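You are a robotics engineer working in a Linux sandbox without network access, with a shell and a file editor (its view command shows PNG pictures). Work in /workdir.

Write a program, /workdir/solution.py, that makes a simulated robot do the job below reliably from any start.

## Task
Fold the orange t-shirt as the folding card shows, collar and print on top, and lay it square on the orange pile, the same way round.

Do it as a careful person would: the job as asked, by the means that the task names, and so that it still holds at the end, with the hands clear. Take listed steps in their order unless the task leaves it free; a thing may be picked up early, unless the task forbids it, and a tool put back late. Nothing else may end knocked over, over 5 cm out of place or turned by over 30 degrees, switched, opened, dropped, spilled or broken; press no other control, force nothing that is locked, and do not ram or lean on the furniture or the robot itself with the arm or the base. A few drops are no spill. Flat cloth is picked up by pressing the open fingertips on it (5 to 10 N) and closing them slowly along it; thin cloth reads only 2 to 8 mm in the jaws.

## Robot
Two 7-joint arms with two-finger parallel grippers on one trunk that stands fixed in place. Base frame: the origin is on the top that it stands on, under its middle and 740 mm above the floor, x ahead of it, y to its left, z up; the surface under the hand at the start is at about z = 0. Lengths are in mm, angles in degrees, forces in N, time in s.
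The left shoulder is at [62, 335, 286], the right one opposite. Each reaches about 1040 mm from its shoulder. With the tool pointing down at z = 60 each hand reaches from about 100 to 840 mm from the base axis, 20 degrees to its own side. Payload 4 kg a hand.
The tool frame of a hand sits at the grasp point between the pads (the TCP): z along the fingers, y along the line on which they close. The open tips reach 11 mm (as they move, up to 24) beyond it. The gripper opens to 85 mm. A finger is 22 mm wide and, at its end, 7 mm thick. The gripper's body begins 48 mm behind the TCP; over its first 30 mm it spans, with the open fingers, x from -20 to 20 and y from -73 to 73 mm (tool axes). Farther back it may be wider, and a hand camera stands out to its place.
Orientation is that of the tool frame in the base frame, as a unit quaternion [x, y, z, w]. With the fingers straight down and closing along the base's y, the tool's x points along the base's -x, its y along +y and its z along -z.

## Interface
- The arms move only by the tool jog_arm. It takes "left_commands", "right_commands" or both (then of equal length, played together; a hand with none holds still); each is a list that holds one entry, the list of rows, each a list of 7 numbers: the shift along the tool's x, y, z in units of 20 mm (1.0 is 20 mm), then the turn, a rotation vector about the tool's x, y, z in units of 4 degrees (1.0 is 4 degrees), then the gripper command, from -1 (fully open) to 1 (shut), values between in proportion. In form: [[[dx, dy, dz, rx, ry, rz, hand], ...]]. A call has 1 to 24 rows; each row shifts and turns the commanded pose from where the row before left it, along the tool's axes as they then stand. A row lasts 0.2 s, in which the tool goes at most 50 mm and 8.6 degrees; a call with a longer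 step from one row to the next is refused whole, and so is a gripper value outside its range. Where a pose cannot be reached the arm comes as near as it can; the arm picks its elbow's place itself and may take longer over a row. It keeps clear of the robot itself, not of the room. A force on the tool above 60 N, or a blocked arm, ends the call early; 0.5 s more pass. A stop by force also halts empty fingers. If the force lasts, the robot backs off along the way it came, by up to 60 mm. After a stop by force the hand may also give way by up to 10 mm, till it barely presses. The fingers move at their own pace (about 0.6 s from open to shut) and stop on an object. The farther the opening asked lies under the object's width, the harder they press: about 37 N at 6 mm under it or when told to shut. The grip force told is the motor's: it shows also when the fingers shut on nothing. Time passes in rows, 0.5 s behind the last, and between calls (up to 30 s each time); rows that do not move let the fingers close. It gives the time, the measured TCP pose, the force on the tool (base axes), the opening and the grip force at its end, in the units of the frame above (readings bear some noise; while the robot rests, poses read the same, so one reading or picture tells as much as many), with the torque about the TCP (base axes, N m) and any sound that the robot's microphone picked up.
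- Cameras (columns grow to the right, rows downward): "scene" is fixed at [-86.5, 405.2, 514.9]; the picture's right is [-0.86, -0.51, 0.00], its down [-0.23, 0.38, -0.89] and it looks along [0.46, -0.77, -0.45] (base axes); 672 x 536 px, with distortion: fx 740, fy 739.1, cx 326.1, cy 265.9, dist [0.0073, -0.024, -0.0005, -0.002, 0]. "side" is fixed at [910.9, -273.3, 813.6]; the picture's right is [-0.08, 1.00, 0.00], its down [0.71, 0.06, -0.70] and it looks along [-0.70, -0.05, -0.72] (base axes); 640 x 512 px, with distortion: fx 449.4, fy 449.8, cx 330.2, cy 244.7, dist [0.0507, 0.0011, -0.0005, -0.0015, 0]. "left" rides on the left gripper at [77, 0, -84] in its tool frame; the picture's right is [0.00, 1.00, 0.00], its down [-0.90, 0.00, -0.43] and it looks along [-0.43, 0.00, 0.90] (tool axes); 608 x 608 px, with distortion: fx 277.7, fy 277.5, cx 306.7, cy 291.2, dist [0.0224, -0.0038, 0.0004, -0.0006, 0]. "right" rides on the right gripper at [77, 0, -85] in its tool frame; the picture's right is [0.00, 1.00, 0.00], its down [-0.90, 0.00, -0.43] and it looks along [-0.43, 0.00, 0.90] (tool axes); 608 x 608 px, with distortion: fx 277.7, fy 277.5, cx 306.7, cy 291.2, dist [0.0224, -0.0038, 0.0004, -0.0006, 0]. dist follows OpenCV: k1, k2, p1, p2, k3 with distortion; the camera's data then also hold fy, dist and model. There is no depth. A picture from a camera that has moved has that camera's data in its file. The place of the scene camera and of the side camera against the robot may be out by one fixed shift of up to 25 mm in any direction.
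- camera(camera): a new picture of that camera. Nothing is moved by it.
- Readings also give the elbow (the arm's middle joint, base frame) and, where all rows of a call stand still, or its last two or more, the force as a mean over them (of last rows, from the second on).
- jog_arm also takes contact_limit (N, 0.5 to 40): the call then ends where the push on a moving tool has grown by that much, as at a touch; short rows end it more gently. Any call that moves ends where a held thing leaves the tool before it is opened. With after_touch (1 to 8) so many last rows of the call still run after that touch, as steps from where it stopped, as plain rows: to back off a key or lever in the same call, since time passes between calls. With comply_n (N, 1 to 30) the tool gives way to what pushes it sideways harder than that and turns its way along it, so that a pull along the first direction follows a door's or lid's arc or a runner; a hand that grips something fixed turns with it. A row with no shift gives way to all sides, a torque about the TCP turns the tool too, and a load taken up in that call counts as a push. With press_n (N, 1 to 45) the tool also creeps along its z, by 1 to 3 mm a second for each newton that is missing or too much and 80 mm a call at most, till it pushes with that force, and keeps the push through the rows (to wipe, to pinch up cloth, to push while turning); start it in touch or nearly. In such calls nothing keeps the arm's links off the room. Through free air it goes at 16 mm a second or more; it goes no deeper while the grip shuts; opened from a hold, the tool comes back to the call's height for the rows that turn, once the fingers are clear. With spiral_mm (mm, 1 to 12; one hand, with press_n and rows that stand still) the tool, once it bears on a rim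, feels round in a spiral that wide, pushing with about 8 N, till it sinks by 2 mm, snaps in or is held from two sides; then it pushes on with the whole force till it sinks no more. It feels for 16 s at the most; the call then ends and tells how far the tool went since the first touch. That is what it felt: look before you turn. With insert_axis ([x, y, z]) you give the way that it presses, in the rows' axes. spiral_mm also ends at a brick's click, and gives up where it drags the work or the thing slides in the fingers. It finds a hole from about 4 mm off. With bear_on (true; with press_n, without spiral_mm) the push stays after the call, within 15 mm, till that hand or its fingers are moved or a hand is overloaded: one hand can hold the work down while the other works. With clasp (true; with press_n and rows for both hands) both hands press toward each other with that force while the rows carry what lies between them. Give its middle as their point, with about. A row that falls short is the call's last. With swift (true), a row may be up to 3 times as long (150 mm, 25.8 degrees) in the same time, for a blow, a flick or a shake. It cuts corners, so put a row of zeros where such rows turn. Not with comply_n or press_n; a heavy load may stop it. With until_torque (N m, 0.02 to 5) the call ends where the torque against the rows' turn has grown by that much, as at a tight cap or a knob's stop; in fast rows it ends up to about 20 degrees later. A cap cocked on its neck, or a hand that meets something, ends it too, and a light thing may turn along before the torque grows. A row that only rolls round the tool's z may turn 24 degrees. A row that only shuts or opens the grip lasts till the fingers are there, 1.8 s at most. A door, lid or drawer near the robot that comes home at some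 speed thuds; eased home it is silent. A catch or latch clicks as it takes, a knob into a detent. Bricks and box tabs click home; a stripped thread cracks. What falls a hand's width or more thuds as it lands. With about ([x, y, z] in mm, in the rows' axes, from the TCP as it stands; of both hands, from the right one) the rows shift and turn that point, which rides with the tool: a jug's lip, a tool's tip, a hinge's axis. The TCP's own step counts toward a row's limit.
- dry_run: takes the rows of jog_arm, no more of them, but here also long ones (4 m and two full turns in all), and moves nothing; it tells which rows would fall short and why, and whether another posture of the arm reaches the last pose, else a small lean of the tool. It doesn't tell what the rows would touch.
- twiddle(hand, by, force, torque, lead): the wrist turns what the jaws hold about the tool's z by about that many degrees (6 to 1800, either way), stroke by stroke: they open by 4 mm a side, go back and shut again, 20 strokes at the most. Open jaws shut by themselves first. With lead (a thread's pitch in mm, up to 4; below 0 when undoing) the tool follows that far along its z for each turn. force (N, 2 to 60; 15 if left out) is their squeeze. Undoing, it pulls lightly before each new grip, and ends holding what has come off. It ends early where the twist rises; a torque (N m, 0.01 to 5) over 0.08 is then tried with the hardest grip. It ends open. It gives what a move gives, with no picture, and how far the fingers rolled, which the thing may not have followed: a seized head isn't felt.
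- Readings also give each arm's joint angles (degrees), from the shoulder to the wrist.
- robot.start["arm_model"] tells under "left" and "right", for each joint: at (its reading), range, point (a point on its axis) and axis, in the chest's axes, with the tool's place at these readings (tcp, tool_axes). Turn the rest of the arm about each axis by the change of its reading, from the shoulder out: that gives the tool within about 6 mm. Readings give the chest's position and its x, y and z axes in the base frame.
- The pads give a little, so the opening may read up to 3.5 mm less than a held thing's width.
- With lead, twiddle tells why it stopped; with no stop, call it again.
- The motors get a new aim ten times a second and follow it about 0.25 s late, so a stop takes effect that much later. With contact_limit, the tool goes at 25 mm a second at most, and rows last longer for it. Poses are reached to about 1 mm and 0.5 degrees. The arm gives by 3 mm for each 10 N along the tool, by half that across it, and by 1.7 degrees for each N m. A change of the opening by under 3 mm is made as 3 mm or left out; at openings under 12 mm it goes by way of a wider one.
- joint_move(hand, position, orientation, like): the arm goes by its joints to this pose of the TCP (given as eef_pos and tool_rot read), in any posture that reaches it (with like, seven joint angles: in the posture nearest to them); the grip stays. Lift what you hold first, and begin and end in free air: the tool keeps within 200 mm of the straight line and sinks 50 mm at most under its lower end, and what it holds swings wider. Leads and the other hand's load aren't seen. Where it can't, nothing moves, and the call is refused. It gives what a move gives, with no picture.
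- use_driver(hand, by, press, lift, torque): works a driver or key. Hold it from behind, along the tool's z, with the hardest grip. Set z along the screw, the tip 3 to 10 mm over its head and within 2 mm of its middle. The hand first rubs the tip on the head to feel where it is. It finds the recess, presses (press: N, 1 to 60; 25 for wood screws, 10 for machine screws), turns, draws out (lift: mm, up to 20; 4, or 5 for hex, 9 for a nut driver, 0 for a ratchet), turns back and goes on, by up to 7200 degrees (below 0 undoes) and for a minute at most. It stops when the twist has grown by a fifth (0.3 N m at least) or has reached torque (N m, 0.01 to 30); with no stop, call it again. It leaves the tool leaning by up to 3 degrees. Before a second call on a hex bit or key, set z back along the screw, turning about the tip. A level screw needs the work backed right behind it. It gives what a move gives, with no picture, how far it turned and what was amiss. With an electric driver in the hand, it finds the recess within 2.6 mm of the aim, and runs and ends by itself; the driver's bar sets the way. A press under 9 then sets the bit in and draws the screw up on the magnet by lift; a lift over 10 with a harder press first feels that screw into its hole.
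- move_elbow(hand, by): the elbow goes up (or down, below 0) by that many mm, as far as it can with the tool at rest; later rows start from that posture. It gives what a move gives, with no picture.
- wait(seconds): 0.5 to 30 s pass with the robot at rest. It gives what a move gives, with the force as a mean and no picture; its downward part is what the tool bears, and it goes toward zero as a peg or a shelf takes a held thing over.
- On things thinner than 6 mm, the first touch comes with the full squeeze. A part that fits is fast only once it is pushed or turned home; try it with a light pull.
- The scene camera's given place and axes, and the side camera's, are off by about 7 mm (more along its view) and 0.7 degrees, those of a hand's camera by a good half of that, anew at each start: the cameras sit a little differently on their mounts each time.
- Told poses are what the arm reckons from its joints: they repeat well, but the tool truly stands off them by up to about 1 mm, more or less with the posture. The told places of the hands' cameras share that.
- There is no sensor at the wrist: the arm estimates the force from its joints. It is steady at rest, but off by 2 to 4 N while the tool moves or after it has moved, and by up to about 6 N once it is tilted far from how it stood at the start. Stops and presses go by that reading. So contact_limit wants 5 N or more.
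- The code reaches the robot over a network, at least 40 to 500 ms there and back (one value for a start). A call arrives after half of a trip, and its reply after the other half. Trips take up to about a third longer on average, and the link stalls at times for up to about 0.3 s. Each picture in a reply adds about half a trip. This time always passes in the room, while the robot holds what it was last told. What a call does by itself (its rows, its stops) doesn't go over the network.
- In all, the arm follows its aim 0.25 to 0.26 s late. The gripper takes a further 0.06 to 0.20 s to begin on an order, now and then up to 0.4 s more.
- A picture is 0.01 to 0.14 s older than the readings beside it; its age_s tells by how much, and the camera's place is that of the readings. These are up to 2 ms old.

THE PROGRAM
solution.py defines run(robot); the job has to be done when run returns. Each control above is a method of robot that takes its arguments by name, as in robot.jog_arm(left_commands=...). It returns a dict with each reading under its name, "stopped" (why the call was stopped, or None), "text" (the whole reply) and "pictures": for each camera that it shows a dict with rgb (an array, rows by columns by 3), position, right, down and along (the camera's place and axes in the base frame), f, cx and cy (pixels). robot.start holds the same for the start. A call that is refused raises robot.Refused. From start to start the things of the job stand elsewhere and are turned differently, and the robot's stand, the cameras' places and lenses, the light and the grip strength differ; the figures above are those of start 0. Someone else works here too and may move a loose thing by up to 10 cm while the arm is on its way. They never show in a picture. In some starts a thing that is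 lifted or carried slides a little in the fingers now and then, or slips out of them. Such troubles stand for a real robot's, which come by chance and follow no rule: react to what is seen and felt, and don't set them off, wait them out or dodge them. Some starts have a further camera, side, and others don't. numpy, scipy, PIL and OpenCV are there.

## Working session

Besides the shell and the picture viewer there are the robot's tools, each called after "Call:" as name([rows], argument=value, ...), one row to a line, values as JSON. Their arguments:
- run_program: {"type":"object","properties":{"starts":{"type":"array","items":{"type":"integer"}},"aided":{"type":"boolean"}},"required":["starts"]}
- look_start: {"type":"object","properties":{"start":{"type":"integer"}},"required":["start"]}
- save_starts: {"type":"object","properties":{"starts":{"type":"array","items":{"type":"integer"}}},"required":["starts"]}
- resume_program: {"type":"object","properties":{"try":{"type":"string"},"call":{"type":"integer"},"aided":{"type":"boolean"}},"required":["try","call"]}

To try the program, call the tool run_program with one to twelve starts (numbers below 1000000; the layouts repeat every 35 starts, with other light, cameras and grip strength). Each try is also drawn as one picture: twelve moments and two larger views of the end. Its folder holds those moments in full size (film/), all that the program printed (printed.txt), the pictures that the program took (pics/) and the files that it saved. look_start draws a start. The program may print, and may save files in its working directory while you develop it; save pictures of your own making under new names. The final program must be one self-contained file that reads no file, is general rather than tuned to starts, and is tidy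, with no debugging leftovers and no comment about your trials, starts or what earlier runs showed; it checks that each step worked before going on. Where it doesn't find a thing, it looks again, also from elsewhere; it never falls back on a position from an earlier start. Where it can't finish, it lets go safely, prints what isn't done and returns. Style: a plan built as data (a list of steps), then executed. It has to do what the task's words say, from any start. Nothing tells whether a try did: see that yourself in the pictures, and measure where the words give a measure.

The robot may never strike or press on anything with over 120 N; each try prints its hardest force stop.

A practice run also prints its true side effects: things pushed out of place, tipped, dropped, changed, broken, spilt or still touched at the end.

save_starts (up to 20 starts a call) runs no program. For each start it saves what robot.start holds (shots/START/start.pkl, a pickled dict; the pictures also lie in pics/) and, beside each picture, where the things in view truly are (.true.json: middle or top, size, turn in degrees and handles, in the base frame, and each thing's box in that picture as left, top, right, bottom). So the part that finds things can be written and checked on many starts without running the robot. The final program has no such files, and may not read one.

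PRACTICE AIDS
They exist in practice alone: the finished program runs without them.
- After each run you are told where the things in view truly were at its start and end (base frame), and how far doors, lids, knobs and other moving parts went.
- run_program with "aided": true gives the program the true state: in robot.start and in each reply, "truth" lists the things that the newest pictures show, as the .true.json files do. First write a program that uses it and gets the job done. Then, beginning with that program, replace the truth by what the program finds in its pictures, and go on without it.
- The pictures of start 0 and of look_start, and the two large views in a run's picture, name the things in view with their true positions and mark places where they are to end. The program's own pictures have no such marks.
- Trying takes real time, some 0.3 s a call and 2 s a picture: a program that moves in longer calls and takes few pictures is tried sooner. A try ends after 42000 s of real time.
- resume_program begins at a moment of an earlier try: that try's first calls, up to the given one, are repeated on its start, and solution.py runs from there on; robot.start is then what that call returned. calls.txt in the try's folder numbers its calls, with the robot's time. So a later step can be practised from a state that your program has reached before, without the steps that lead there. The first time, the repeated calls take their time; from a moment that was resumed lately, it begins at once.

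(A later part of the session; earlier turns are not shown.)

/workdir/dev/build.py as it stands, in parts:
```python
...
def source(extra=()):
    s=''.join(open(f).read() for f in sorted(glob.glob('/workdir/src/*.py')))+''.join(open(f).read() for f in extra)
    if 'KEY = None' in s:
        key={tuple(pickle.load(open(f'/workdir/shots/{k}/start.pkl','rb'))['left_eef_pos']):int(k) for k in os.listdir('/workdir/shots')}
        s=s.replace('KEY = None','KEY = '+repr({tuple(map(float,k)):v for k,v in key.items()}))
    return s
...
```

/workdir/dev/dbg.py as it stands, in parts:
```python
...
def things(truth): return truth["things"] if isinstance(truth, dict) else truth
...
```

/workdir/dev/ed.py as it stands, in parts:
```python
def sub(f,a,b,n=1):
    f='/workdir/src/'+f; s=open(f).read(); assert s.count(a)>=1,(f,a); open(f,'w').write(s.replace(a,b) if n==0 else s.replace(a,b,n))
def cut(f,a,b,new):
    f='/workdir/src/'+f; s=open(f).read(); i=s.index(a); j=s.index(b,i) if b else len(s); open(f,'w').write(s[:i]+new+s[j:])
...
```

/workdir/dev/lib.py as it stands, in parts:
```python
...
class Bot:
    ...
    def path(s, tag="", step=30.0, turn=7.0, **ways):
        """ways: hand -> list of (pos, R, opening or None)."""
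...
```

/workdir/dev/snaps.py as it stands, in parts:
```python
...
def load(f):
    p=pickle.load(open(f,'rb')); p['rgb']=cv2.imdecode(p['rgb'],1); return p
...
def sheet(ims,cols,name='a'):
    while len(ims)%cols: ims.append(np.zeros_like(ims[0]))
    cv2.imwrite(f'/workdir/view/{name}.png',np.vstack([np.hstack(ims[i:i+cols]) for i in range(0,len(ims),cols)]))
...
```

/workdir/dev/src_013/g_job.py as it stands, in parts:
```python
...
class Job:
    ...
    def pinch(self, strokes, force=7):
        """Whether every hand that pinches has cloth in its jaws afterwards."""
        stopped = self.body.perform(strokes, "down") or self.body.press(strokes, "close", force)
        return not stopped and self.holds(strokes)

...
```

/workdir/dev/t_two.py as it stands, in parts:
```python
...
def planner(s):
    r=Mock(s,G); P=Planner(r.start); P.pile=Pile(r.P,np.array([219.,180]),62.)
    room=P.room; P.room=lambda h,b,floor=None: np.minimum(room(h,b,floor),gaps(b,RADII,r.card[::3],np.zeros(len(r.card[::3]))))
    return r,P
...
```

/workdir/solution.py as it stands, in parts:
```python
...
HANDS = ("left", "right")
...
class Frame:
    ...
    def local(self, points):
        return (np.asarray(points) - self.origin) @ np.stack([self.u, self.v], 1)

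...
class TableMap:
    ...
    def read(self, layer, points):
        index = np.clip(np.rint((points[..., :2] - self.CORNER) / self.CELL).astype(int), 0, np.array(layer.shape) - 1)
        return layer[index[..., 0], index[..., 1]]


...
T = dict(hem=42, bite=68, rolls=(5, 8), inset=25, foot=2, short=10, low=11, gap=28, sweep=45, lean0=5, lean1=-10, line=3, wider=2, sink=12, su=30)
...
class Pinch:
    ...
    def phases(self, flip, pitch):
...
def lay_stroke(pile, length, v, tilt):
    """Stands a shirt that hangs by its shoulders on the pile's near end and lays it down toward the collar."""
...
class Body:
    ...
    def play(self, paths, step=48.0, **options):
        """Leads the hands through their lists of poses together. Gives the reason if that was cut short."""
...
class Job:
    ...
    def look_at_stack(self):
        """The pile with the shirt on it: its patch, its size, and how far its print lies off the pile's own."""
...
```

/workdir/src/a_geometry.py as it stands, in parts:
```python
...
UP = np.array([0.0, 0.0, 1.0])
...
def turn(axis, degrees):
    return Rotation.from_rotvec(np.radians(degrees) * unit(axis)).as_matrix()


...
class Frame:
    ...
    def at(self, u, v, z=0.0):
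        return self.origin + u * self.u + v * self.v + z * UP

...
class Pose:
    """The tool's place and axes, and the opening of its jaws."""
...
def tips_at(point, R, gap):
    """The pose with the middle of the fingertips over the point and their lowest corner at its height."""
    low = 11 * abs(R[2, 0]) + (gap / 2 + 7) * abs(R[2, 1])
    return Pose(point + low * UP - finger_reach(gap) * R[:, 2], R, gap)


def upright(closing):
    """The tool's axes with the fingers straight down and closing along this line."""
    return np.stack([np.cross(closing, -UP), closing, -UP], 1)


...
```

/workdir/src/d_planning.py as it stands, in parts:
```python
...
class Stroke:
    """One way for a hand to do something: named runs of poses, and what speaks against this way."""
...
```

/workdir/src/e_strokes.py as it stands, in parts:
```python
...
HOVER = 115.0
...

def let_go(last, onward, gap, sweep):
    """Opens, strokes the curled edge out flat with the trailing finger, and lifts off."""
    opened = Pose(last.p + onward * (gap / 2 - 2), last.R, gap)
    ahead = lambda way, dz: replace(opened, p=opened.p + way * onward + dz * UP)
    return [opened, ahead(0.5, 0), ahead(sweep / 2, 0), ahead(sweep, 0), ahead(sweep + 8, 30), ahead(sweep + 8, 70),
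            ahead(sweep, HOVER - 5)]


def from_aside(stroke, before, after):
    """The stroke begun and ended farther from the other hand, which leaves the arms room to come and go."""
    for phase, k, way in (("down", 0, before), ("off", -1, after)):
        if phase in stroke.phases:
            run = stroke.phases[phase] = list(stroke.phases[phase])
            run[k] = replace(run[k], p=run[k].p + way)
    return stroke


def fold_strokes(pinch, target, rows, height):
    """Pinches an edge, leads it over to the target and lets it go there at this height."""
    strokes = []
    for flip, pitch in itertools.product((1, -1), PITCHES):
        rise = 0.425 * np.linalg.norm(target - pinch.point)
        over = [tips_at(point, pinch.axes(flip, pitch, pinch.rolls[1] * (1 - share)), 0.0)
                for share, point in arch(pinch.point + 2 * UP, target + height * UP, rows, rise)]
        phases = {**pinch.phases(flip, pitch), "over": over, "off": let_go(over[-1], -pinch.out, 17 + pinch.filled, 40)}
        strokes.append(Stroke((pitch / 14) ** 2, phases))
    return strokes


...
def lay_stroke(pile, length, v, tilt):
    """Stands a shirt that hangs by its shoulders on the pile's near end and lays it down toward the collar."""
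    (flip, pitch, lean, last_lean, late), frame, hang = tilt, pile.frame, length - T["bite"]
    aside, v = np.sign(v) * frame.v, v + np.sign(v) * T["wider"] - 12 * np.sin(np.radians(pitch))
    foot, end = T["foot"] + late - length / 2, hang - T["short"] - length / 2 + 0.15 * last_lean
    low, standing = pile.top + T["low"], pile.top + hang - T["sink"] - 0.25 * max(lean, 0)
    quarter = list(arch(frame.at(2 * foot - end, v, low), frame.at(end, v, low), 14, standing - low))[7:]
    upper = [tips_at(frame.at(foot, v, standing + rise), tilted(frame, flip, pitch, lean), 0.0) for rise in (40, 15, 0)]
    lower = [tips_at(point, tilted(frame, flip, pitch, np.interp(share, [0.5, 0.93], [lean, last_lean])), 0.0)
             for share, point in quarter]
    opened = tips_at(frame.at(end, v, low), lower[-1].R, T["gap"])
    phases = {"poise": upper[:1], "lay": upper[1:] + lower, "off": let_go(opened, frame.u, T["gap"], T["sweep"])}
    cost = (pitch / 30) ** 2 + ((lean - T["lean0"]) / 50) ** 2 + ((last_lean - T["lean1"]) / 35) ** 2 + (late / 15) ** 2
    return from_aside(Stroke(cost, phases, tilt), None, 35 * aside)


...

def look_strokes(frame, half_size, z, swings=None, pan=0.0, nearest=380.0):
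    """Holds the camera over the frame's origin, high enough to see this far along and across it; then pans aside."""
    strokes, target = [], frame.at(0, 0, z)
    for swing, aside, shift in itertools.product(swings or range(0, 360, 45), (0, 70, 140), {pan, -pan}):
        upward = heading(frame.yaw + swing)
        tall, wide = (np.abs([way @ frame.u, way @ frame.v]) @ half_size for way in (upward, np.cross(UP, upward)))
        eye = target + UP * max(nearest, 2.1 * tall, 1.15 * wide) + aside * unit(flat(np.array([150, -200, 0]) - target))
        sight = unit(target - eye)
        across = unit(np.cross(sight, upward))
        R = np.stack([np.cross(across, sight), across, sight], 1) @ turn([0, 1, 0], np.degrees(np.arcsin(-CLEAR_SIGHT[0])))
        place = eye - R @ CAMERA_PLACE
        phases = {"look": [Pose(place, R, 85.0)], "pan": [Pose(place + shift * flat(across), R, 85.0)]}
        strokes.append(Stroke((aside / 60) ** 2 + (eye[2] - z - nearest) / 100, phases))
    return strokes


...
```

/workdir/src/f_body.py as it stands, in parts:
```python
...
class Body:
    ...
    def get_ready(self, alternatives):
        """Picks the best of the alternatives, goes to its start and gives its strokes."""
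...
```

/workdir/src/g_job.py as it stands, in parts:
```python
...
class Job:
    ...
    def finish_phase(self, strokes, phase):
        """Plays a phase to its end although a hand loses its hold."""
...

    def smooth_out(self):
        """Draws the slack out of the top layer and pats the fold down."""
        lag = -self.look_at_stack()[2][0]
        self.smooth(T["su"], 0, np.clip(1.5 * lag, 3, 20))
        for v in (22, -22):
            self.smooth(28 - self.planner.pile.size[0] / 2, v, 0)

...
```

View /workdir/view/a.png

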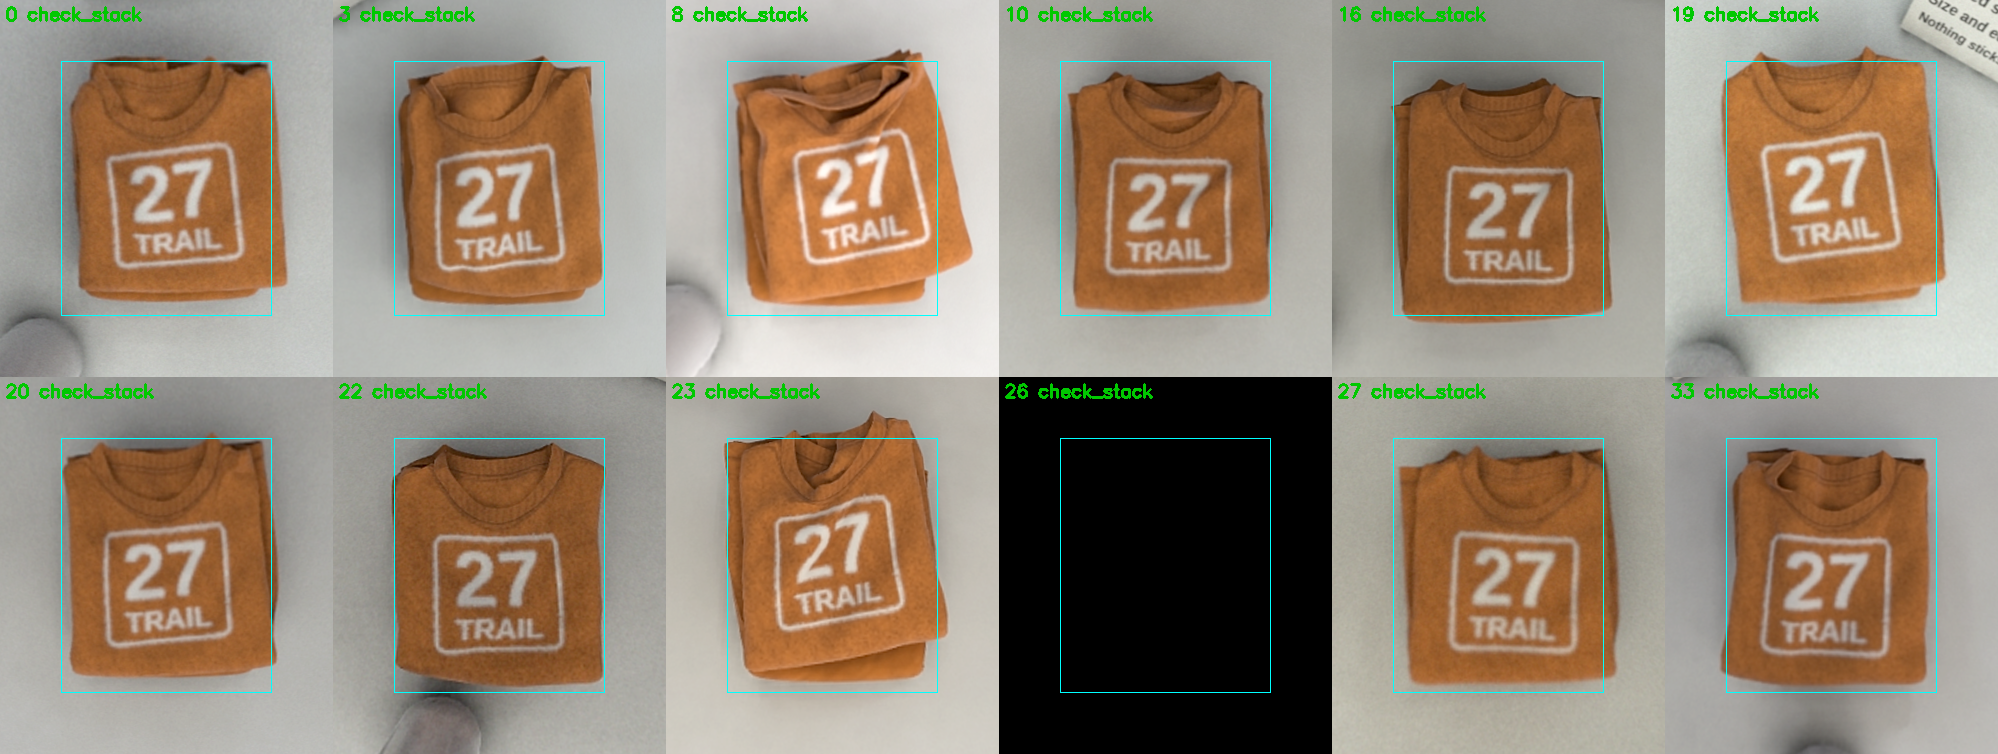

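```bash
cd /workdir; for s in 8 23 19 3 0 20 22 10 16 27 33; do echo "== $s"; sed -n '/== turn_onto/,/== smooth/p' runs/019_start$s/log.txt | grep "jog" | tail -6 | sed -E 's/play<//; s/j\[[^]]*\]//g; s/\([0-9]+s\)//; s/ +/ /g' | cut -c1-190; done
```

```text
== 8
[82] jog press<take_hold t=246.3 | l [383.7 -43.3 31.2] F[ 0.2 -3.1 8. ] o7.2 g21.9 | r [ 419.2 -187.1 30.5] F[-0.9 2.2 10. ] o8.4 g21.6 
[83] jog finish_phase<carry t=249.0 | l [551.5 0.9 280.7] F[ 0.1 -1. 0.2] o6.8 g20.9 | r [ 588.8 -146.3 280.1] F[0.4 1.1 0.1] o8.0 g20.1 
[84] jog finish_phase<carry t=253.2 | l [ 145.8 -420.8 271. ] F[-1. -0.7 0.4] o6.8 g20.3 | r [ 123. -574.3 283.5] F[0.8 1.3 0. ] o8.0 g19.4 
[85] jog finish_phase<carry t=254.3 | l [ 109.6 -427.6 261.6] F[-0.8 -1.4 1.1] o6.8 g20.0 | r [ 72.3 -578.5 278.6] F[0.4 0.9 0.5] o8.0 g19.3 
[88] jog finish_phase<turn_onto_pile t=259.1 | l [ 228.8 -439.5 102.2] F[-0.4 -2.1 2.8] o6.5 g18.4 | r [ 213.8 -591.2 101.2] F[2.8 3.3 6.5] o8.0 g19.7 
[89] jog finish_phase<turn_onto_pile t=261.6 | l [ 288.3 -410.6 213.2] F[-1.1 0. 2.7] o28.3 g0.0 | r [ 265.1 -633.9 211.5] F[1. 0.8 0.5] o27.9 g0.1 
== 23
[91] jog press<take_hold t=265.2 | l [461. 140.3 31. ] F[-0.7 -0.6 12.6] o8.0 g29.2 | r [451.6 -0.4 30.5] F[-0.3 0.1 8.5] o8.4 g36.6 
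[92] jog finish_phase<carry t=267.8 | l [630.8 131.4 269.6] F[ 0.5 -4.1 -1.9] o7.6 g27.1 | r [619.8 -15.1 275.9] F[-0.2 3. 1.5] o8.4 g36.2 
[93] jog finish_phase<carry t=271.9 | l [ 412.5 -473.3 270.9] F[ 4.8 -2.1 -2. ] o7.2 g26.3 | r [ 534.6 -556.3 278.5] F[-2.3 2.3 1.7] o8.0 g34.6 
[94] jog finish_phase<carry t=273.0 | l [ 388.2 -518.4 254.7] F[ 6. -2.7 -1.9] o7.2 g27.0 | r [ 513.8 -603. 266.2] F[-3. 2.2 2.2] o8.0 g34.9 
[97] jog finish_phase<turn_onto_pile t=276.5 | l [ 450.2 -398. 102. ] F[ 5.2 -2.9 -1.6] o7.2 g26.1 | r [ 583.2 -475. 101.9] F[-3.2 -0.1 9.8] o8.0 g34.2 
[98] jog finish_phase<turn_onto_pile t=279.1 | l [ 446.5 -327.8 209.3] F[ 1.8 -0.8 -2.6] o28.4 g0.1 | r [ 638.3 -441.1 206. ] F[-1.2 1.8 0.2] o28.1 g0.0 
== 19
[90] jog press<take_hold t=277.4 | l [423.8 30.7 31. ] F[-0.2 -0.6 12.1] o8.4 g24.0 | r [ 455.6 -110. 30.4] F[-2.3 2.2 9.1] o9.6 g23.5 
[91] jog finish_phase<carry t=280.1 | l [599.2 72.1 284.4] F[ 2.3 -0.9 1.4] o7.9 g23.1 | r [631.3 -74.6 286.5] F[-0.2 2.2 0.2] o9.6 g23.2 
[92] jog finish_phase<carry t=283.9 | l [ 227.3 -301.2 285. ] F[ 3.5 -1.6 0.4] o7.7 g22.6 | r [ 299.4 -429.4 291.7] F[0.1 2.2 0.3] o9.6 g22.7 
[93] jog finish_phase<carry t=285.0 | l [ 182.6 -330.6 279.5] F[ 3.4 -1.3 -0.4] o7.7 g22.6 | r [ 258.2 -460.4 289.5] F[-1.4 3. -0.7] o9.6 g22.7 
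[96] jog finish_phase<turn_onto_pile t=288.5 | l [ 300.5 -251.1 105.5] F[ 1.3 -1.5 6.3] o7.7 g22.4 | r [ 386. -376.8 103.8] F[-2.3 2.9 4.6] o9.6 g22.8 
[97] jog finish_phase<turn_onto_pile t=290.8 | l [ 325.4 -188.9 209.8] F[ 0.6 -2.1 1.9] o27.6 g0.1 | r [ 450.7 -372.2 216.4] F[-0.9 2.2 -0.2] o28.3 g0.1 
== 3
[92] jog press<take_hold t=278.8 | l [425.3 120.9 30.9] F[-2.8 0.2 10.2] o7.6 g23.1 | r [422.9 -10.5 29.4] F[ 2.6 0. 12.3] o14.4 g7.7 
[93] jog finish_phase<carry t=282.3 | l [596.9 113.7 275.9] F[-0.3 0.6 0.3] o7.6 g21.6 | r [589.4 -20. 268.7] F[ 0.2 0. -0.4] o7.6 g25.7 
[94] jog finish_phase<carry t=286.9 | l [ 435.2 -389.8 285. ] F[-0.3 1.3 -0.1] o7.2 g22.0 | r [ 481.1 -521. 281. ] F[-0.7 2.3 -0.6] o7.6 g25.0 
[95] jog finish_phase<carry t=288.6 | l [ 391.2 -413.3 279.5] F[-1. 0.8 0.3] o7.2 g22.5 | r [ 441.6 -547.6 276.8] F[ 0.8 3. -0.4] o7.6 g25.7 
[98] jog finish_phase<turn_onto_pile t=292.9 | l [ 535.5 -368.7 102. ] F[-0.9 0.3 1.5] o7.6 g21.9 | r [ 579.3 -500.6 100. ] F[-1.1 1.4 4.4] o7.6 g26.2 
[99] jog finish_phase<turn_onto_pile t=295.6 | l [ 578.6 -316. 209.6] F[-1.8 2.2 0.7] o28.4 g0.0 | r [ 642.5 -518.3 209. ] F[ 0.5 1. -1. ] o27.6 g0.1 
== 0
[91] jog press<take_hold t=252.8 | l [451.6 28.4 29.6] F[-2.5 -0.8 8.2] o6.8 g26.4 | r [ 456.4 -109.2 31.8] F[-2.8 1.2 9.6] o7.6 g31.8 
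[92] jog finish_phase<carry t=255.2 | l [623.8 40.8 273.6] F[ 0.7 0.2 -3.9] o6.4 g24.9 | r [ 630.1 -102.1 275.8] F[ 0.3 -0.1 -1. ] o7.6 g31.0 
[93] jog finish_phase<carry t=259.7 | l [ 192.4 -388.7 276.3] F[-4.6 -1.2 0.1] o6.0 g24.1 | r [ 185.7 -536.6 277.2] F[1.4 0.8 0.5] o7.6 g30.2 
[94] jog finish_phase<carry t=261.4 | l [ 154.8 -398.5 265.7] F[-2.7 -2. 0.7] o6.0 g23.5 | r [ 134.7 -547.4 275.2] F[0.5 0.2 1.1] o7.6 g30.7 
[97] jog finish_phase<turn_onto_pile t=265.6 | l [ 278.1 -399.9 101.8] F[-2.4 -1.1 0.7] o6.0 g23.4 | r [ 286.2 -548.4 99.1] F[-2.3 0.6 5.9] o7.6 g31.5 
[98] jog finish_phase<turn_onto_pile t=268.6 | l [ 333.4 -365.3 211. ] F[-2. -0.8 -0.7] o28.1 g0.0 | r [ 341.7 -585.6 207.9] F[0.5 0.9 0.2] o27.6 g0.1 
== 20
[91] jog press<take_hold t=246.3 | l [461.4 49.3 31.3] F[ 2. 1.2 11.1] o9.9 g23.3 | r [456.8 -95.5 31. ] F[-2.3 1.3 7.3] o8.9 g24.3 
[92] jog finish_phase<carry t=249.9 | l [635.4 44.5 281.6] F[ 1.8 -1. 0.4] o8.9 g21.6 | r [ 628.7 -103.3 281.8] F[-0.2 -0.1 0.2] o8.2 g25.2 
[93] jog finish_phase<carry t=253.8 | l [ 427.2 -488.9 279.4] F[ 3.7 -2.2 -1.2] o8.2 g20.4 | r [ 558.6 -559.5 283.4] F[-0.5 0.9 0.1] o8.2 g24.7 
[94] jog finish_phase<carry t=255.1 | l [ 411.9 -525.9 272.4] F[ 5.9 -1.7 -0.1] o8.2 g20.2 | r [ 540.9 -605.2 281.6] F[-1.4 1.5 0.2] o8.2 g24.7 
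[97] jog finish_phase<turn_onto_pile t=259.0 | l [ 465.4 -406.7 105.2] F[ 5.2 -2.5 -0.3] o8.2 g19.9 | r [ 599.2 -476.1 105.1] F[-1.6 1.2 3.4] o8.2 g24.9 
[98] jog finish_phase<turn_onto_pile t=261.6 | l [ 456. -340.7 217.4] F[ 2.8 -2.1 -0.2] o28.4 g0.1 | r [ 653.4 -439.7 213.2] F[0.8 0.3 0.5] o28.4 g0.1 
== 22
[91] jog press<take_hold t=261.0 | l [438.8 105.7 30.3] F[ 0.8 -0.9 10.5] o8.8 g25.2 | r [432.6 -33.1 29.5] F[-1.6 0.7 9.4] o8.4 g15.0 
[92] jog finish_phase<carry t=263.6 | l [614.3 99.7 282.2] F[ 0.9 -0.6 -0.6] o7.6 g21.3 | r [609.7 -44.4 281.3] F[ 0.5 1.7 -0.6] o7.6 g11.8 
[93] jog finish_phase<carry t=268.0 | l [ 192.4 -270.9 277.4] F[ 0.8 -0.5 -0.9] o7.1 g20.8 | r [ 226.9 -411.5 287.9] F[-0.3 0.3 0.3] o7.6 g12.0 
[94] jog finish_phase<carry t=269.8 | l [ 153.6 -286.8 262.5] F[ 1.4 -3.6 -0.2] o7.1 g20.8 | r [ 181.8 -437.3 277.4] F[ 1.9 2.6 -1. ] o7.6 g12.6 
[97] jog finish_phase<turn_onto_pile t=272.9 | l [ 279.4 -239.9 102.4] F[ 0.3 -0.7 3.8] o7.6 g21.0 | r [ 321.1 -382.8 103.3] F[-0.1 1.8 1.9] o7.6 g12.0 
[98] jog finish_phase<turn_onto_pile t=275.8 | l [ 319. -186.3 211.7] F[ 0. -2.3 -0.3] o28.4 g0.0 | r [ 387. -393.2 213.8] F[-1.2 0.6 -0.7] o28.4 g0.1 
== 10
[96] jog press<take_hold t=290.1 | l [393. 125.8 30.4] F[-1.2 0.2 9.6] o8.7 g32.0 | r [413.1 -12.8 30.6] F[-0.4 0.1 9.6] o8.7 g21.6 
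[97] jog finish_phase<carry t=292.5 | l [566.2 150.8 283.1] F[ 0.3 -0.2 -1.3] o8.1 g30.6 | r [588.8 7.8 282.4] F[0.1 2. 0.2] o8.1 g19.3 
[98] jog finish_phase<carry t=296.5 | l [ 384.8 -466.3 275.7] F[ 0.9 -1.4 -0.1] o8.1 g29.7 | r [ 502. -555.2 289.5] F[-1. 2. 0.6] o7.6 g18.7 
[99] jog finish_phase<carry t=297.6 | l [ 354.9 -522.3 274.1] F[ 1.6 -0.8 -1.2] o8.1 g29.2 | r [ 474. -610.7 284.3] F[-0.8 2.3 0.3] o7.6 g18.4 
[102] jog finish_phase<turn_onto_pile t=300.9 | l [ 434. -388.3 103.5] F[ 2.6 -2.4 -0.6] o8.1 g29.2 | r [ 558.5 -472.2 103.3] F[-1.6 1.2 6.7] o7.6 g19.0 
[103] jog finish_phase<turn_onto_pile t=303.1 | l [ 433.1 -321.6 213.4] F[-0.6 -0.1 -0.4] o28.1 g0.0 | r [ 615.6 -443.6 211.8] F[ 0.4 0.6 -0.3] o27.6 g0.0 
== 16
[84] jog press<take_hold t=232.5 | l [429. -39.9 30.7] F[-2.5 -0.8 8.2] o8.0 g13.6 | r [ 462.5 -184.2 30.8] F[-0.1 0.5 10.5] o8.8 g21.4 
[85] jog finish_phase<carry t=235.8 | l [602.8 0.4 280.7] F[-1. -1.4 0.2] o7.6 g12.2 | r [ 633.8 -147.4 282. ] F[1.1 0.6 0.5] o8.4 g19.6 
[86] jog finish_phase<carry t=240.2 | l [ 187.3 -441.6 276.6] F[-1.6 -0.7 0.4] o7.6 g12.2 | r [ 217.5 -590.1 285.5] F[0.1 1.3 1.9] o8.4 g19.5 
[87] jog finish_phase<carry t=242.2 | l [ 126.9 -465.8 271.7] F[-2.4 -1. 0.3] o7.6 g12.3 | r [ 157.3 -615.7 282.5] F[1.1 0.5 1.9] o8.4 g19.3 
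[90] jog finish_phase<turn_onto_pile t=246.7 | l [ 267.5 -424.2 101.9] F[-2.3 -0.9 1.4] o7.1 g12.1 | r [ 311.7 -566. 99.7] F[1.4 1.5 7.1] o8.4 g20.1 
[91] jog finish_phase<turn_onto_pile t=249.0 | l [ 311.2 -372.5 210.4] F[-1.7 -0.4 0.2] o28.3 g0.0 | r [ 375.8 -585.4 209.3] F[2.1 0.1 0. ] o28.3 g0.1 
== 27
[93] jog press<take_hold t=273.9 | l [452.2 134.5 30.2] F[-1.4 2.2 10. ] o8.4 g28.4 | r [422.4 -8.4 30.5] F[-2.7 1.4 9.5] o7.2 g34.1 
[94] jog finish_phase<carry t=276.5 | l [619. 99.4 273. ] F[ 0.1 0.6 -0.4] o8.0 g28.0 | r [590.3 -48.1 274.3] F[-0.1 2. -0.5] o7.2 g33.1 
[95] jog finish_phase<carry t=281.2 | l [ 374.5 -390.7 268.4] F[ 1.3 3. -4. ] o7.6 g26.3 | r [ 510.2 -435.2 277. ] F[0. 0.7 0. ] o6.8 g31.7 
[96] jog finish_phase<carry t=282.5 | l [ 359.6 -441.9 261.5] F[ 1.9 1.7 -4.6] o7.6 g25.8 | r [ 501.1 -484.6 275.5] F[-1.6 1. -0.4] o6.8 g32.2 
[99] jog finish_phase<turn_onto_pile t=286.2 | l [ 383.9 -305.4 101.4] F[2.5 1.2 1.9] o8.0 g26.9 | r [ 528.7 -341.3 100.4] F[-2.6 1.3 9.6] o6.8 g32.0 
[100] jog finish_phase<turn_onto_pile t=289.4 | l [ 358. -243.1 204.3] F[ 0.3 0.2 -0.2] o28.1 g0.1 | r [ 570.1 -293.7 204.5] F[-0.3 0.2 0.5] o27.6 g0.0 
== 33
[82] jog press<take_hold t=220.9 | l [422.7 -35.3 30.9] F[-1.4 -1. 9.2] o8.0 g27.4 | r [ 453.6 -170.8 30.6] F[-1.2 -0.2 9.4] o8.0 g28.8 
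[83] jog finish_phase<carry t=223.4 | l [593. 6.6 277.7] F[ 0.7 -0.1 -0.4] o7.1 g25.4 | r [ 623.6 -132.2 279.2] F[1.6 1.2 1. ] o7.7 g28.3 
[84] jog finish_phase<carry t=227.1 | l [ 241.9 -329. 286. ] F[2.1 1.3 0.3] o6.8 g24.7 | r [ 190.5 -465.7 281.5] F[ 1.1 -0.1 0.4] o7.7 g28.2 
[85] jog finish_phase<carry t=228.2 | l [ 198.7 -316.4 283.3] F[ 0.7 -0.3 1.7] o6.8 g24.7 | r [ 143.7 -457.8 278.7] F[0.9 1.7 0.7] o7.7 g27.9 
[88] jog finish_phase<turn_onto_pile t=231.6 | l [ 334.1 -376.6 105.6] F[ 1.3 -0.5 1.8] o6.8 g24.1 | r [ 281. -518.9 102.3] F[-0.4 1.5 3.9] o7.7 g28.2 
[89] jog finish_phase<turn_onto_pile t=234.0 | l [ 399.7 -366.4 217.1] F[ 1.7 0.2 -0.1] o28.1 g0.0 | r [ 320.1 -573.5 215.4] F[-1.8 0.1 0.5] o27.5 g0.0 
```

```bash
cd /workdir; ls runs | sed 's/_start.*//' | uniq -c; cat dev/x3.py | head -40; cat dev/ed.py dev/build.py; cat dev/snaps.py; sed -n 80,92p runs/019_start8/calls.txt; nproc
```

```text
      1 004
      1 005
      4 007
     12 009
     12 010
      6 011
     12 012
     12 013
      1 015
     11 016
      1 017
      1 018
     12 019

def dry(b, strokes):
    cmds = {}
    for h, st in strokes.items():
        poses = st.poses; pick = np.unique(np.linspace(0, len(poses) - 1, 24).round().astype(int)); run = [b.pose(h)] + [poses[k] for k in pick]
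        cmds[h + "_commands"] = [[b.row(a, c, c.gap) for a, c in zip(run, run[1:])]]
    t0 = time.time(); r = b.robot.dry_run(**cmds); return r, time.time() - t0
def run(robot):
    job = Job(robot); b = job.body
    for name, step, args in PLAN[:3]: job.attempt(step, args)
    job.length, job.width = 232, 188; pile = job.planner.pile; fr = Frame(np.array([500., -60, 0]), 180.)
    st = b.get_ready(job.carry_ways()(fr)); r, dt = dry(b, st); print(list(r), dt, {k: v for k, v in r.items() if k != "text"}, r["text"], [s.tilt for s in st.values()])
    for tilt in ((1, 36, 60, 10, 0), (1, 36, 75, 10, 0), (1, 36, 60, 10, 12), (1, 36, 45, 10, 12), (1, 36, 45, 10, 24), (1, 36, 30, 10, 24), (1, 24, 30, 10, 12), (1, 48, 60, 10, 12)):
        l = carry_strokes(fr, 232, pile, 69, [lay_stroke(pile, 232, 69, tilt)])[0]
        rated = job.planner.rate("left", [l], b.joints("left")); near = rated and min(rated, key=lambda s: np.abs(s.posture - b.joints("left")).sum())
        r, dt = dry(b, {**st, "left": l}); print(tilt, near and int(job.planner.room("left", near.balls).min()), r["text"][:330].replace("\n", " "))
def sub(f,a,b,n=1):
    f='/workdir/src/'+f; s=open(f).read(); assert s.count(a)>=1,(f,a); open(f,'w').write(s.replace(a,b) if n==0 else s.replace(a,b,n))
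def cut(f,a,b,new):
    f='/workdir/src/'+f; s=open(f).read(); i=s.index(a); j=s.index(b,i) if b else len(s); open(f,'w').write(s[:i]+new+s[j:])
A,B,C,D,E,F,G,H='a_geometry.py b_arms.py c_vision.py d_planning.py e_strokes.py f_body.py g_job.py h_run.py'.split()
import sys,glob,pickle,os
def source(extra=()):
    s=''.join(open(f).read() for f in sorted(glob.glob('/workdir/src/*.py')))+''.join(open(f).read() for f in extra)
    if 'KEY = None' in s:
        key={tuple(pickle.load(open(f'/workdir/shots/{k}/start.pkl','rb'))['left_eef_pos']):int(k) for k in os.listdir('/workdir/shots')}
        s=s.replace('KEY = None','KEY = '+repr({tuple(map(float,k)):v for k,v in key.items()}))
    return s
if __name__=='__main__':
    open('/workdir/solution.py','w').write(source(sys.argv[1:]))
import sys; sys.path.insert(0,'/workdir/dev')
from geo import *
def load(f):
    p=pickle.load(open(f,'rb')); p['rgb']=cv2.imdecode(p['rgb'],1); return p
def runs(run): return sorted(glob.glob(f'/workdir/runs/{run}_start*'),key=lambda d:int(d.split('start')[1].split('_')[0]))
def sheet(ims,cols,name='a'):
    while len(ims)%cols: ims.append(np.zeros_like(ims[0]))
    cv2.imwrite(f'/workdir/view/{name}.png',np.vstack([np.hstack(ims[i:i+cols]) for i in range(0,len(ims),cols)]))
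if __name__=='__main__':
    run,cols=sys.argv[1],int(sys.argv[2]); ims=[]
    for d in runs(run):
        for pat in sys.argv[3:]:
            fs=sorted(glob.glob(f'{d}/v*_{pat}*.pkl'))
            im=load(fs[0])['rgb'][:400,:,::-1].copy() if fs else np.zeros((400,608,3),np.uint8)
            cv2.putText(im,d.split('start')[1]+' '+pat,(5,20),0,0.7,(0,255,0),2); ims.append(im)
    sheet(ims,cols)
def pile_of(d,s):
    from layouts import layout
    for f in sorted(glob.glob(d+'/v*.pkl'))[::-1]:
        t=pickle.load(open(f,'rb'))['truth']; t=t['things'] if isinstance(t,dict) else t
        for x in t or []:
            if x['name'].startswith('folded') and x['centre'][2]>45: return np.array(x['centre'])*[1,1,0],x['yaw']+90
    L=layout(s)['pile']
    if L: return L
    p=pickle.load(open(sorted(glob.glob(d+'/v*.pkl'))[-1],'rb'))['pile']; return p[0],p[1]
80 241.1 s camera
81 243.1 s jog_arm
82 246.3 s jog_arm
83 249.0 s jog_arm
84 253.2 s jog_arm
85 254.3 s jog_arm
86 254.6 s camera
87 255.0 s camera
88 259.1 s jog_arm
89 261.6 s jog_arm
90 266.1 s joint_move
91 268.4 s joint_move
92 271.1 s joint_move
2
```

```bash
cd /workdir; cat > dev/relay.py <<'E'
"""usage: relay.py trydir script 'dict(...)': builds a solution.py that resumes a try at its poise; prints the call."""
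import sys,re,pickle,ast; sys.path.insert(0,'/workdir/dev')
import build,numpy as np
d='/workdir/runs/'+sys.argv[1]; log=open(d+'/log.txt').read(); s=int(d.split('start')[1].split('_')[0])
est=[l for l in log.splitlines() if 'EST turn_onto_pile' in l][-1]
m=re.search(r"\) ([\d.]+) ([\d.]+) \{.*(Pile\(.*)",est); tl=re.findall(r"\((-?1, -?\d+, -?\d+, -?\d+, \d+)\)",log)[-2:]
call=[int(re.match(r"\[(\d+)",l)[1]) for l in log.splitlines() if 'finish_phase<carry' in l][-1]
st=pickle.load(open(f'/workdir/shots/{s%35}/start.pkl','rb'))
head=f"\narray=np.array\nRES=dict(length={m[1]},width={m[2]},pile={m[3]},tilts=[({tl[0]}),({tl[1]})],model={ {k:st[k] for k in ('arm_model','chest axes','chest position')} },T0={log.splitlines()[0].split(' ',1)[1]})\nV={sys.argv[3]}\n"
open('/workdir/solution.py','w').write(build.source(['/workdir/dev/dbg.py'])+head+open('/workdir/dev/'+sys.argv[2]).read()); print('call',call,tl)
E
cat > dev/x5.py <<'E'
def peek(job, tag):
    TAG[0] = tag; b = job.body; b.call("camera", camera="scene"); P = job.planner.pile.frame; r = lambda x: str(np.round(x).astype(int).tolist()).replace(' ', '')
    if not any("neck" in t for t in things(b.truth or [])): b.call("camera", camera="right")
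    for t in things(b.truth):
        if "neck" in t:
            c = P.local(np.array(t['corners'])); c = c[np.lexsort((c[:, 1], c[:, 0] > np.mean(c[:, 0])))]; o = np.array(t['own_corners'])
            print(tag, 'top', int(t['top_z']), 'mid', r(P.local(np.array(t['centre']))), 'corn', r(c), 'own', r(np.c_[P.local(o), o[:, 2]]), 'neck', r(P.local(np.array(t['neck']))), 'Fz', [b.now[h + "_force"][2] for h in HANDS])
def resumed(robot):
    robot.start.update(RES["model"]); T.update(RES["T0"]); T.update(V); job = Job(robot); b = job.body; b.asked = dict(left=0.0, right=0.0)
    pile = job.planner.pile = RES["pile"]; job.length, job.width = RES["length"], RES["width"]
    tilts = V.get("tilts", RES["tilts"])
    return job, {h: lay_stroke(pile, job.length, s * (job.width / 2 - T["inset"]), t) for h, s, t in zip(HANDS, (1, -1), tilts)}
def run(robot):
    job, st = resumed(robot); b = job.body; part = lambda ph, a, c: b.play({h: s.phases[ph][a:c] for h, s in st.items()})
    peek(job, "poise"); part("lay", 0, 3); peek(job, "stand"); part("lay", 3, 6); peek(job, "half"); part("lay", 6, 99); peek(job, "lay"); part("off", 0, 2); peek(job, "open"); part("off", 2, 99); peek(job, "off")
    TAG[0] = "check_stack"; job.look_at_stack()
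E
python3 dev/relay.py 019_start8 x5.py "{}"; python3 -c "import ast;ast.parse(open('solution.py').read())"
```

```text
call 85 ['1, 36, 60, -10, 12', '1, 0, 15, -10, 0']
```

Call:
resume_program(try="019_start8", call=85, aided=true)

```text
start 8: the program ran to its end; ended at 276 s after 16 calls; force stops 0; side effects: none; picture: runs/020_start8/film.png
truly, at the start (base frame, mm): orange t-shirt middle [380.0, -46.0, 2.0], its own corners (two of the hem, then the upper outer ends) [[119.0, -162.0, 2.0], [187.0, 164.0, 2.0], [544.0, 177.0, 3.0], [441.0, -317.0, 3.0]], the middle of its top edge [579.0, -87.0, 2.0], 100% lying open; folded orange t-shirt middle [188.0, -517.0, 52.0], turned -97.0 degrees; folding card middle [577.0, -629.0, 133.0], turned -87.0 degrees; folded orange t-shirt middle [193.0, -517.0, 31.0], turned -96.0 degrees; folded orange t-shirt middle [187.0, -524.0, 10.0], turned -98.0 degrees
truly, at the end (base frame, mm): orange t-shirt middle [179.0, -528.0, 75.0], its own corners (two of the hem, then the upper outer ends) [[286.0, -492.0, 83.0], [272.0, -554.0, 80.0], [191.0, -474.0, 72.0], [200.0, -581.0, 77.0]], the middle of its top edge [240.0, -534.0, 92.0], 25% lying open; folded orange t-shirt middle [188.0, -517.0, 52.0], turned -97.0 degrees; folded orange t-shirt middle [193.0, -517.0, 31.0], turned -96.0 degrees; folded orange t-shirt middle [187.0, -524.0, 10.0], turned -98.0 degrees
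poise top 281 mid [-97,-14] corn [[-117,-99],[-107,88],[-62,-114],[-73,74]] own [[-88,45,278],[-111,-33,277],[-96,38,199],[-114,-64,212]] neck [-119,-4] Fz [1.1, 0.5]
stand top 232 mid [-86,-14] corn [[-116,-115],[-125,72],[-62,-104],[-70,95]] own [[-61,44,232],[-81,-32,227],[-82,37,148],[-82,-62,162]] neck [-90,-4] Fz [1.3, 0.5]
half top 186 mid [-38,-13] corn [[-98,-113],[-110,73],[10,-96],[-1,95]] own [[-6,43,186],[-15,-34,174],[-18,41,101],[-12,-64,111]] neck [-21,-4] Fz [1.4, 1.2]
lay top 116 mid [-16,-13] corn [[-91,-111],[-105,73],[54,-93],[39,95]] own [[23,42,112],[27,-35,98],[-1,41,71],[12,-62,73]] neck [22,-6] Fz [1.4, 5.6]
open top 115 mid [-14,-12] corn [[-91,-111],[-105,73],[63,-90],[52,91]] own [[51,35,115],[45,-31,98],[-1,42,73],[12,-62,73]] neck [22,-14] Fz [2.7, 0.6]
off top 113 mid [-7,-13] corn [[-88,-112],[-103,73],[106,-83],[96,86]] own [[96,34,83],[88,-30,80],[0,42,72],[19,-63,77]] neck [54,-13] Fz [2.2, 0.2]
```

```bash
cd /workdir; python3 - <<'E'
s=open('dev/x5.py').read()
i=s.index('    peek(job, "poise")'); j=s.index('    TAG[0] = "check_stack"')
s=s[:i]+'''    for ph, a, c in V.get("parts", [("lay", 0, 99), ("off", 0, 2), ("off", 2, 99)]):
        part(ph, a, c); peek(job, f"{ph}{a}")
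'''+s[j:]
open('dev/x5.py','w').write(s)
E
python3 dev/relay.py 019_start8 x5.py "dict(parts=[('lay',0,99),('off',0,99)])"
```

```text
call 85 ['1, 36, 60, -10, 12', '1, 0, 15, -10, 0']
```

Call:
resume_program(try="019_start8", call=85, aided=true)

```text
start 8: the program ran to its end; ended at 273 s after 9 calls; force stops 0; side effects: none; picture: runs/021_start8/film.png
truly, at the start (base frame, mm): orange t-shirt middle [380.0, -46.0, 2.0], its own corners (two of the hem, then the upper outer ends) [[119.0, -162.0, 2.0], [187.0, 164.0, 2.0], [544.0, 177.0, 3.0], [441.0, -317.0, 3.0]], the middle of its top edge [579.0, -87.0, 2.0], 100% lying open; folded orange t-shirt middle [188.0, -517.0, 52.0], turned -97.0 degrees; folding card middle [577.0, -629.0, 133.0], turned -87.0 degrees; folded orange t-shirt middle [193.0, -517.0, 31.0], turned -96.0 degrees; folded orange t-shirt middle [187.0, -524.0, 10.0], turned -98.0 degrees
truly, at the end (base frame, mm): orange t-shirt middle [182.0, -528.0, 74.0], its own corners (two of the hem, then the upper outer ends) [[289.0, -491.0, 79.0], [276.0, -554.0, 80.0], [192.0, -474.0, 74.0], [202.0, -581.0, 76.0]], the middle of its top edge [237.0, -534.0, 88.0], 26% lying open; folded orange t-shirt middle [188.0, -517.0, 52.0], turned -97.0 degrees; folded orange t-shirt middle [193.0, -517.0, 31.0], turned -96.0 degrees; folded orange t-shirt middle [187.0, -524.0, 10.0], turned -98.0 degrees
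lay0 top 116 mid [-15,-12] corn [[-89,-112],[-106,74],[53,-92],[40,94]] own [[25,42,113],[28,-33,99],[-3,43,72],[11,-62,73]] neck [20,-5] Fz [3.3, 6.0]
off0 top 114 mid [-4,-12] corn [[-83,-112],[-102,73],[111,-83],[92,92]] own [[99,35,79],[92,-29,80],[1,42,74],[21,-63,76]] neck [51,-13] Fz [1.0, 0.5]
```

```bash
cd /workdir; ls runs/021_start8 runs/020_start8; cat dev/stage.py | head -30; python3 - <<'E'
import sys; sys.path.insert(0,'/workdir/dev')
from snaps import *
ims=[]
for f in sorted(glob.glob('/workdir/runs/020_start8/v*.pkl')):
    p=load(f); im=p['rgb'][...,::-1]; c=np.array([170,-520,130.])-p['position']; x=p['cx']+p['f']*(c@p['right'])/(c@p['along']); y=p['cy']+p['f']*(c@p['down'])/(c@p['along']); s=p['f']*190/(c@p['along'])
    M=np.array([[200/s,0,200-200/s*x],[0,200/s,200-200/s*y]]); o=cv2.warpAffine(im,M,(400,400),flags=cv2.INTER_CUBIC); cv2.putText(o,f.split('/')[-1][:-4],(5,20),0,0.6,(0,200,0),2); ims.append(o)
sheet(ims,5)
E
```

```text
runs/020_start8:
calls.txt
film
film.png
log.txt
pics
printed.txt
solution.py
v001_poise_scene.pkl
v003_stand_scene.pkl
v005_half_scene.pkl
v007_lay_scene.pkl
v009_open_scene.pkl
v011_off_scene.pkl
v016_check_stack_right.pkl

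runs/021_start8:
calls.txt
film
film.png
log.txt
pics
printed.txt
solution.py
v002_lay0_scene.pkl
v004_off0_scene.pkl
v009_check_stack_right.pkl
import sys; sys.path.insert(0,'/workdir/dev')
from layouts import *
from snaps import *
import build; exec(build.source())
# usage: run cols h w res patterns : ortho views round the plain shirt
run,cols,H,W,res=sys.argv[1],int(sys.argv[2]),int(sys.argv[3]),int(sys.argv[4]),float(sys.argv[5]); ims=[]
for d in runs(run):
    s=int(d.split('start')[1].split('_')[0]); L=layout(s); S=Frame(L['hem'],L['yaw'])
    for pat in sys.argv[6:]:
        pat,*k=pat.split('#'); fs=sorted(glob.glob(f'{d}/v*_{pat}_right.pkl'))
        try:
            p=load(fs[int(k[0]) if k else -1]); v=View(p,p['balls']); c=v.onto(v.eye+100*(v.axes[2]-.33*v.axes[1]),0)
            q=min([q for q in v.patches(c,8,400,2.5) if not q.printed],key=lambda q:np.linalg.norm(q.centre-c))
            im=ortho(p,q.centre,q.squared(S.yaw),(H,W),res,8)[...,::-1].copy()
        except (IndexError,ValueError): im=np.zeros((int(H/res),int(W/res),3),np.uint8)
        im=(255*(im/255.)**0.8).astype(np.uint8)
        cv2.putText(im,f'{s} {pat}',(5,20),0,0.6,(0,200,0),2); ims.append(im)
sheet(ims,cols)
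```

View /workdir/view/a.png

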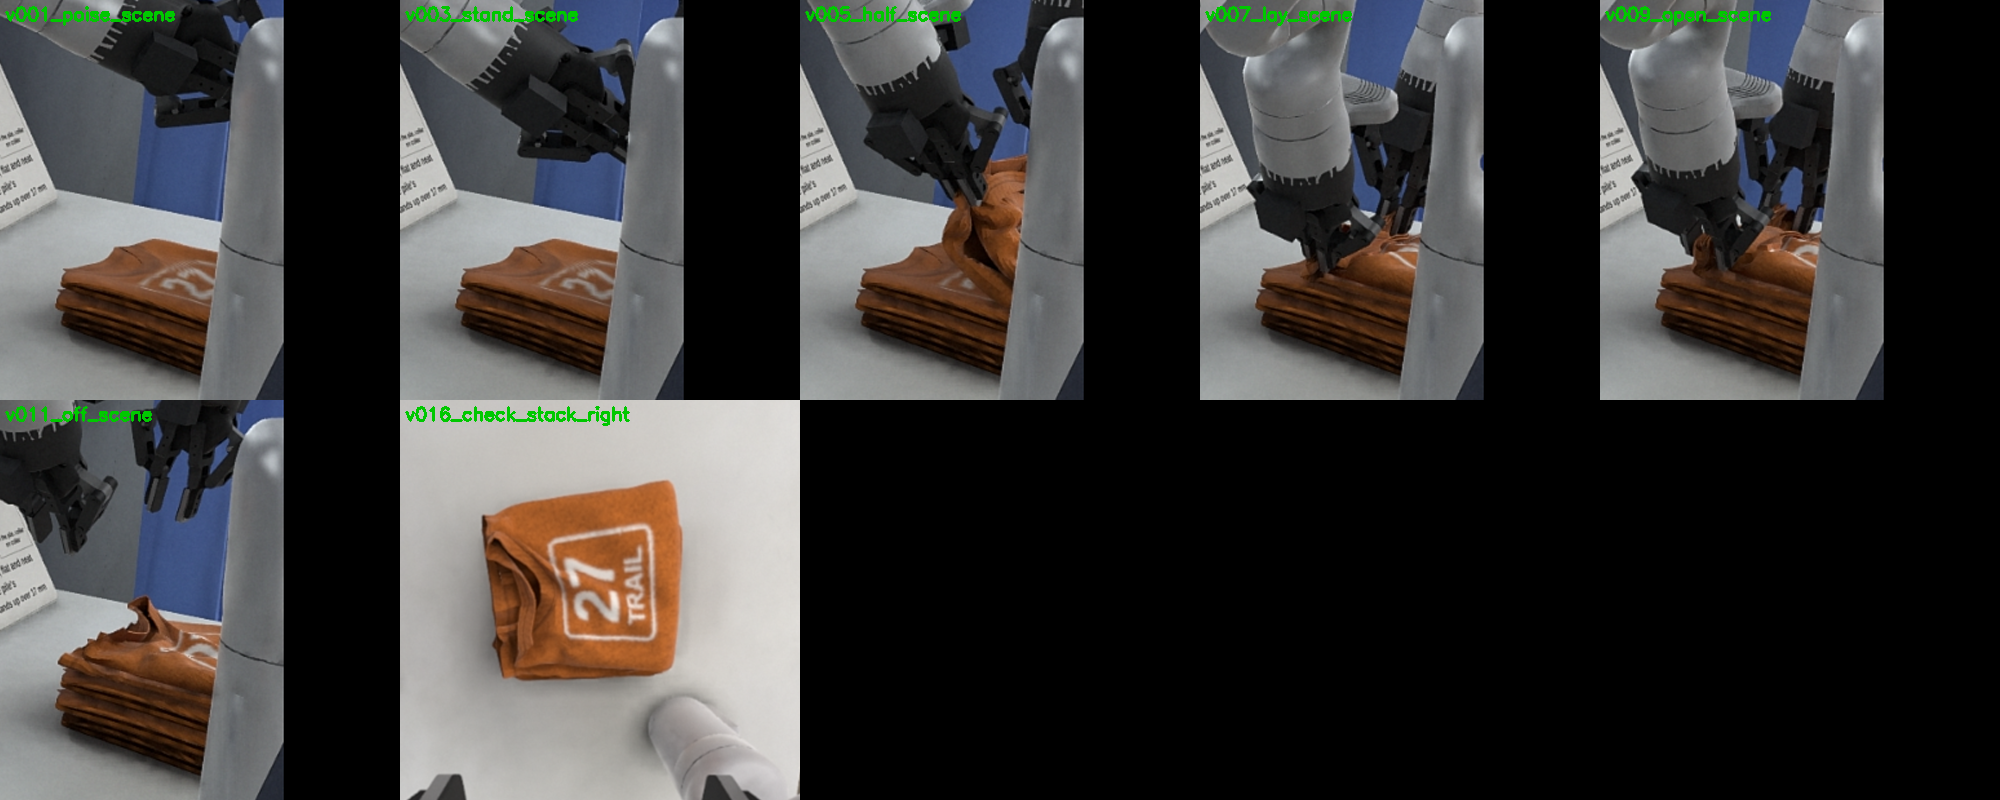

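```bash
cd /workdir; python3 - <<'E'
import sys; sys.path.insert(0,'dev')
from ed import *
cut(E,'def let_go(','def from_aside','''def let_go(last, onward, gap, sweep):
    """Eases the grip at rest, opens, strokes the curled edge out flat with the trailing finger, and lifts off."""
    eased = replace(last, gap=gap - 10)
    opened = Pose(last.p + 4 * onward, last.R, gap)
    ahead = lambda way, dz: replace(opened, p=opened.p + way * onward + dz * UP)
    return [last, eased, opened, ahead(sweep / 2, 0), ahead(sweep, 0), ahead(sweep + 8, 30), ahead(sweep + 8, 70),
            ahead(sweep, HOVER - 5)]


''')
sub(E,'let_go(over[-1], -pinch.out, 17 + pinch.filled, 40)','let_go(over[-1], -pinch.out, 19 + pinch.filled, 44)')
sub(E,'''    opened = tips_at(frame.at(end, v, low), lower[-1].R, T["gap"])
''','')
sub(E,'let_go(opened, frame.u, T["gap"], T["sweep"])','let_go(lower[-1], frame.u, T["gap"], T["sweep"])')
sub(E,'def look_strokes','''def brush_strokes(pile):
    """Passes the fingertips just over the shirt on the pile, which tips a standing collar back into its place."""
    strokes, frame = [], pile.frame
    for flip, lean in itertools.product((1, -1), range(-45, 46, 15)):
        def pose(u, height):
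            return tips_at(frame.at(u, 0, pile.top + height), turn(frame.v, lean) @ upright(flip * frame.v), T["bgap"])
        phases = {"down": [pose(T["bu"], height) for height in (HOVER + 15, 80, T["bz"] + 6)],
                  "along": [pose(u, T["bz"]) for u in np.linspace(T["bu"] + 20, T["bend"], 6)] + [pose(T["bend"], HOVER + 15)]}
        strokes.append(Stroke((lean / 20) ** 2, phases))
    return strokes


def look_strokes''')
sub(E,'su=30)','su=30, bgap=50, bu=0, bz=22, bend=115, aside=0)')
sub(E,'v + np.sign(v) * T["wider"] - 12','v + T["aside"] + np.sign(v) * T["wider"] - 12')
sub(G,'    def smooth_out(self):','''    def brush_collar(self):
        strokes = self.body.get_ready([{hand: brush_strokes(self.planner.pile)} for hand in HANDS])
        self.finish_phase(strokes, "down")
        self.finish_phase(strokes, "along")

    def smooth_out(self):''')
s=open('dev/x5.py').read()
s=s.replace('''    TAG[0] = "check_stack"; job.look_at_stack()''','''    for name in V.get("then", ()):
        TAG[0] = name; getattr(job, name)(); peek(job, name)
    TAG[0] = "check_stack"; job.look_at_stack()''').replace('[("lay", 0, 99), ("off", 0, 2), ("off", 2, 99)]','[("lay", 0, 99), ("off", 0, 99)]').replace("'corn', r(c), 'own', r(np.c_[P.local(o), o[:, 2]]),","'corn', r(c), 'hem', r(P.local(o[:2])),")
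open('dev/x5.py','w').write(s)
E
python3 dev/relay.py 019_start8 x5.py "dict(foot=-6,short=2,aside=4,sweep=52,then=['brush_collar','smooth_out'])"
```

```text
call 85 ['1, 36, 60, -10, 12', '1, 0, 15, -10, 0']
```

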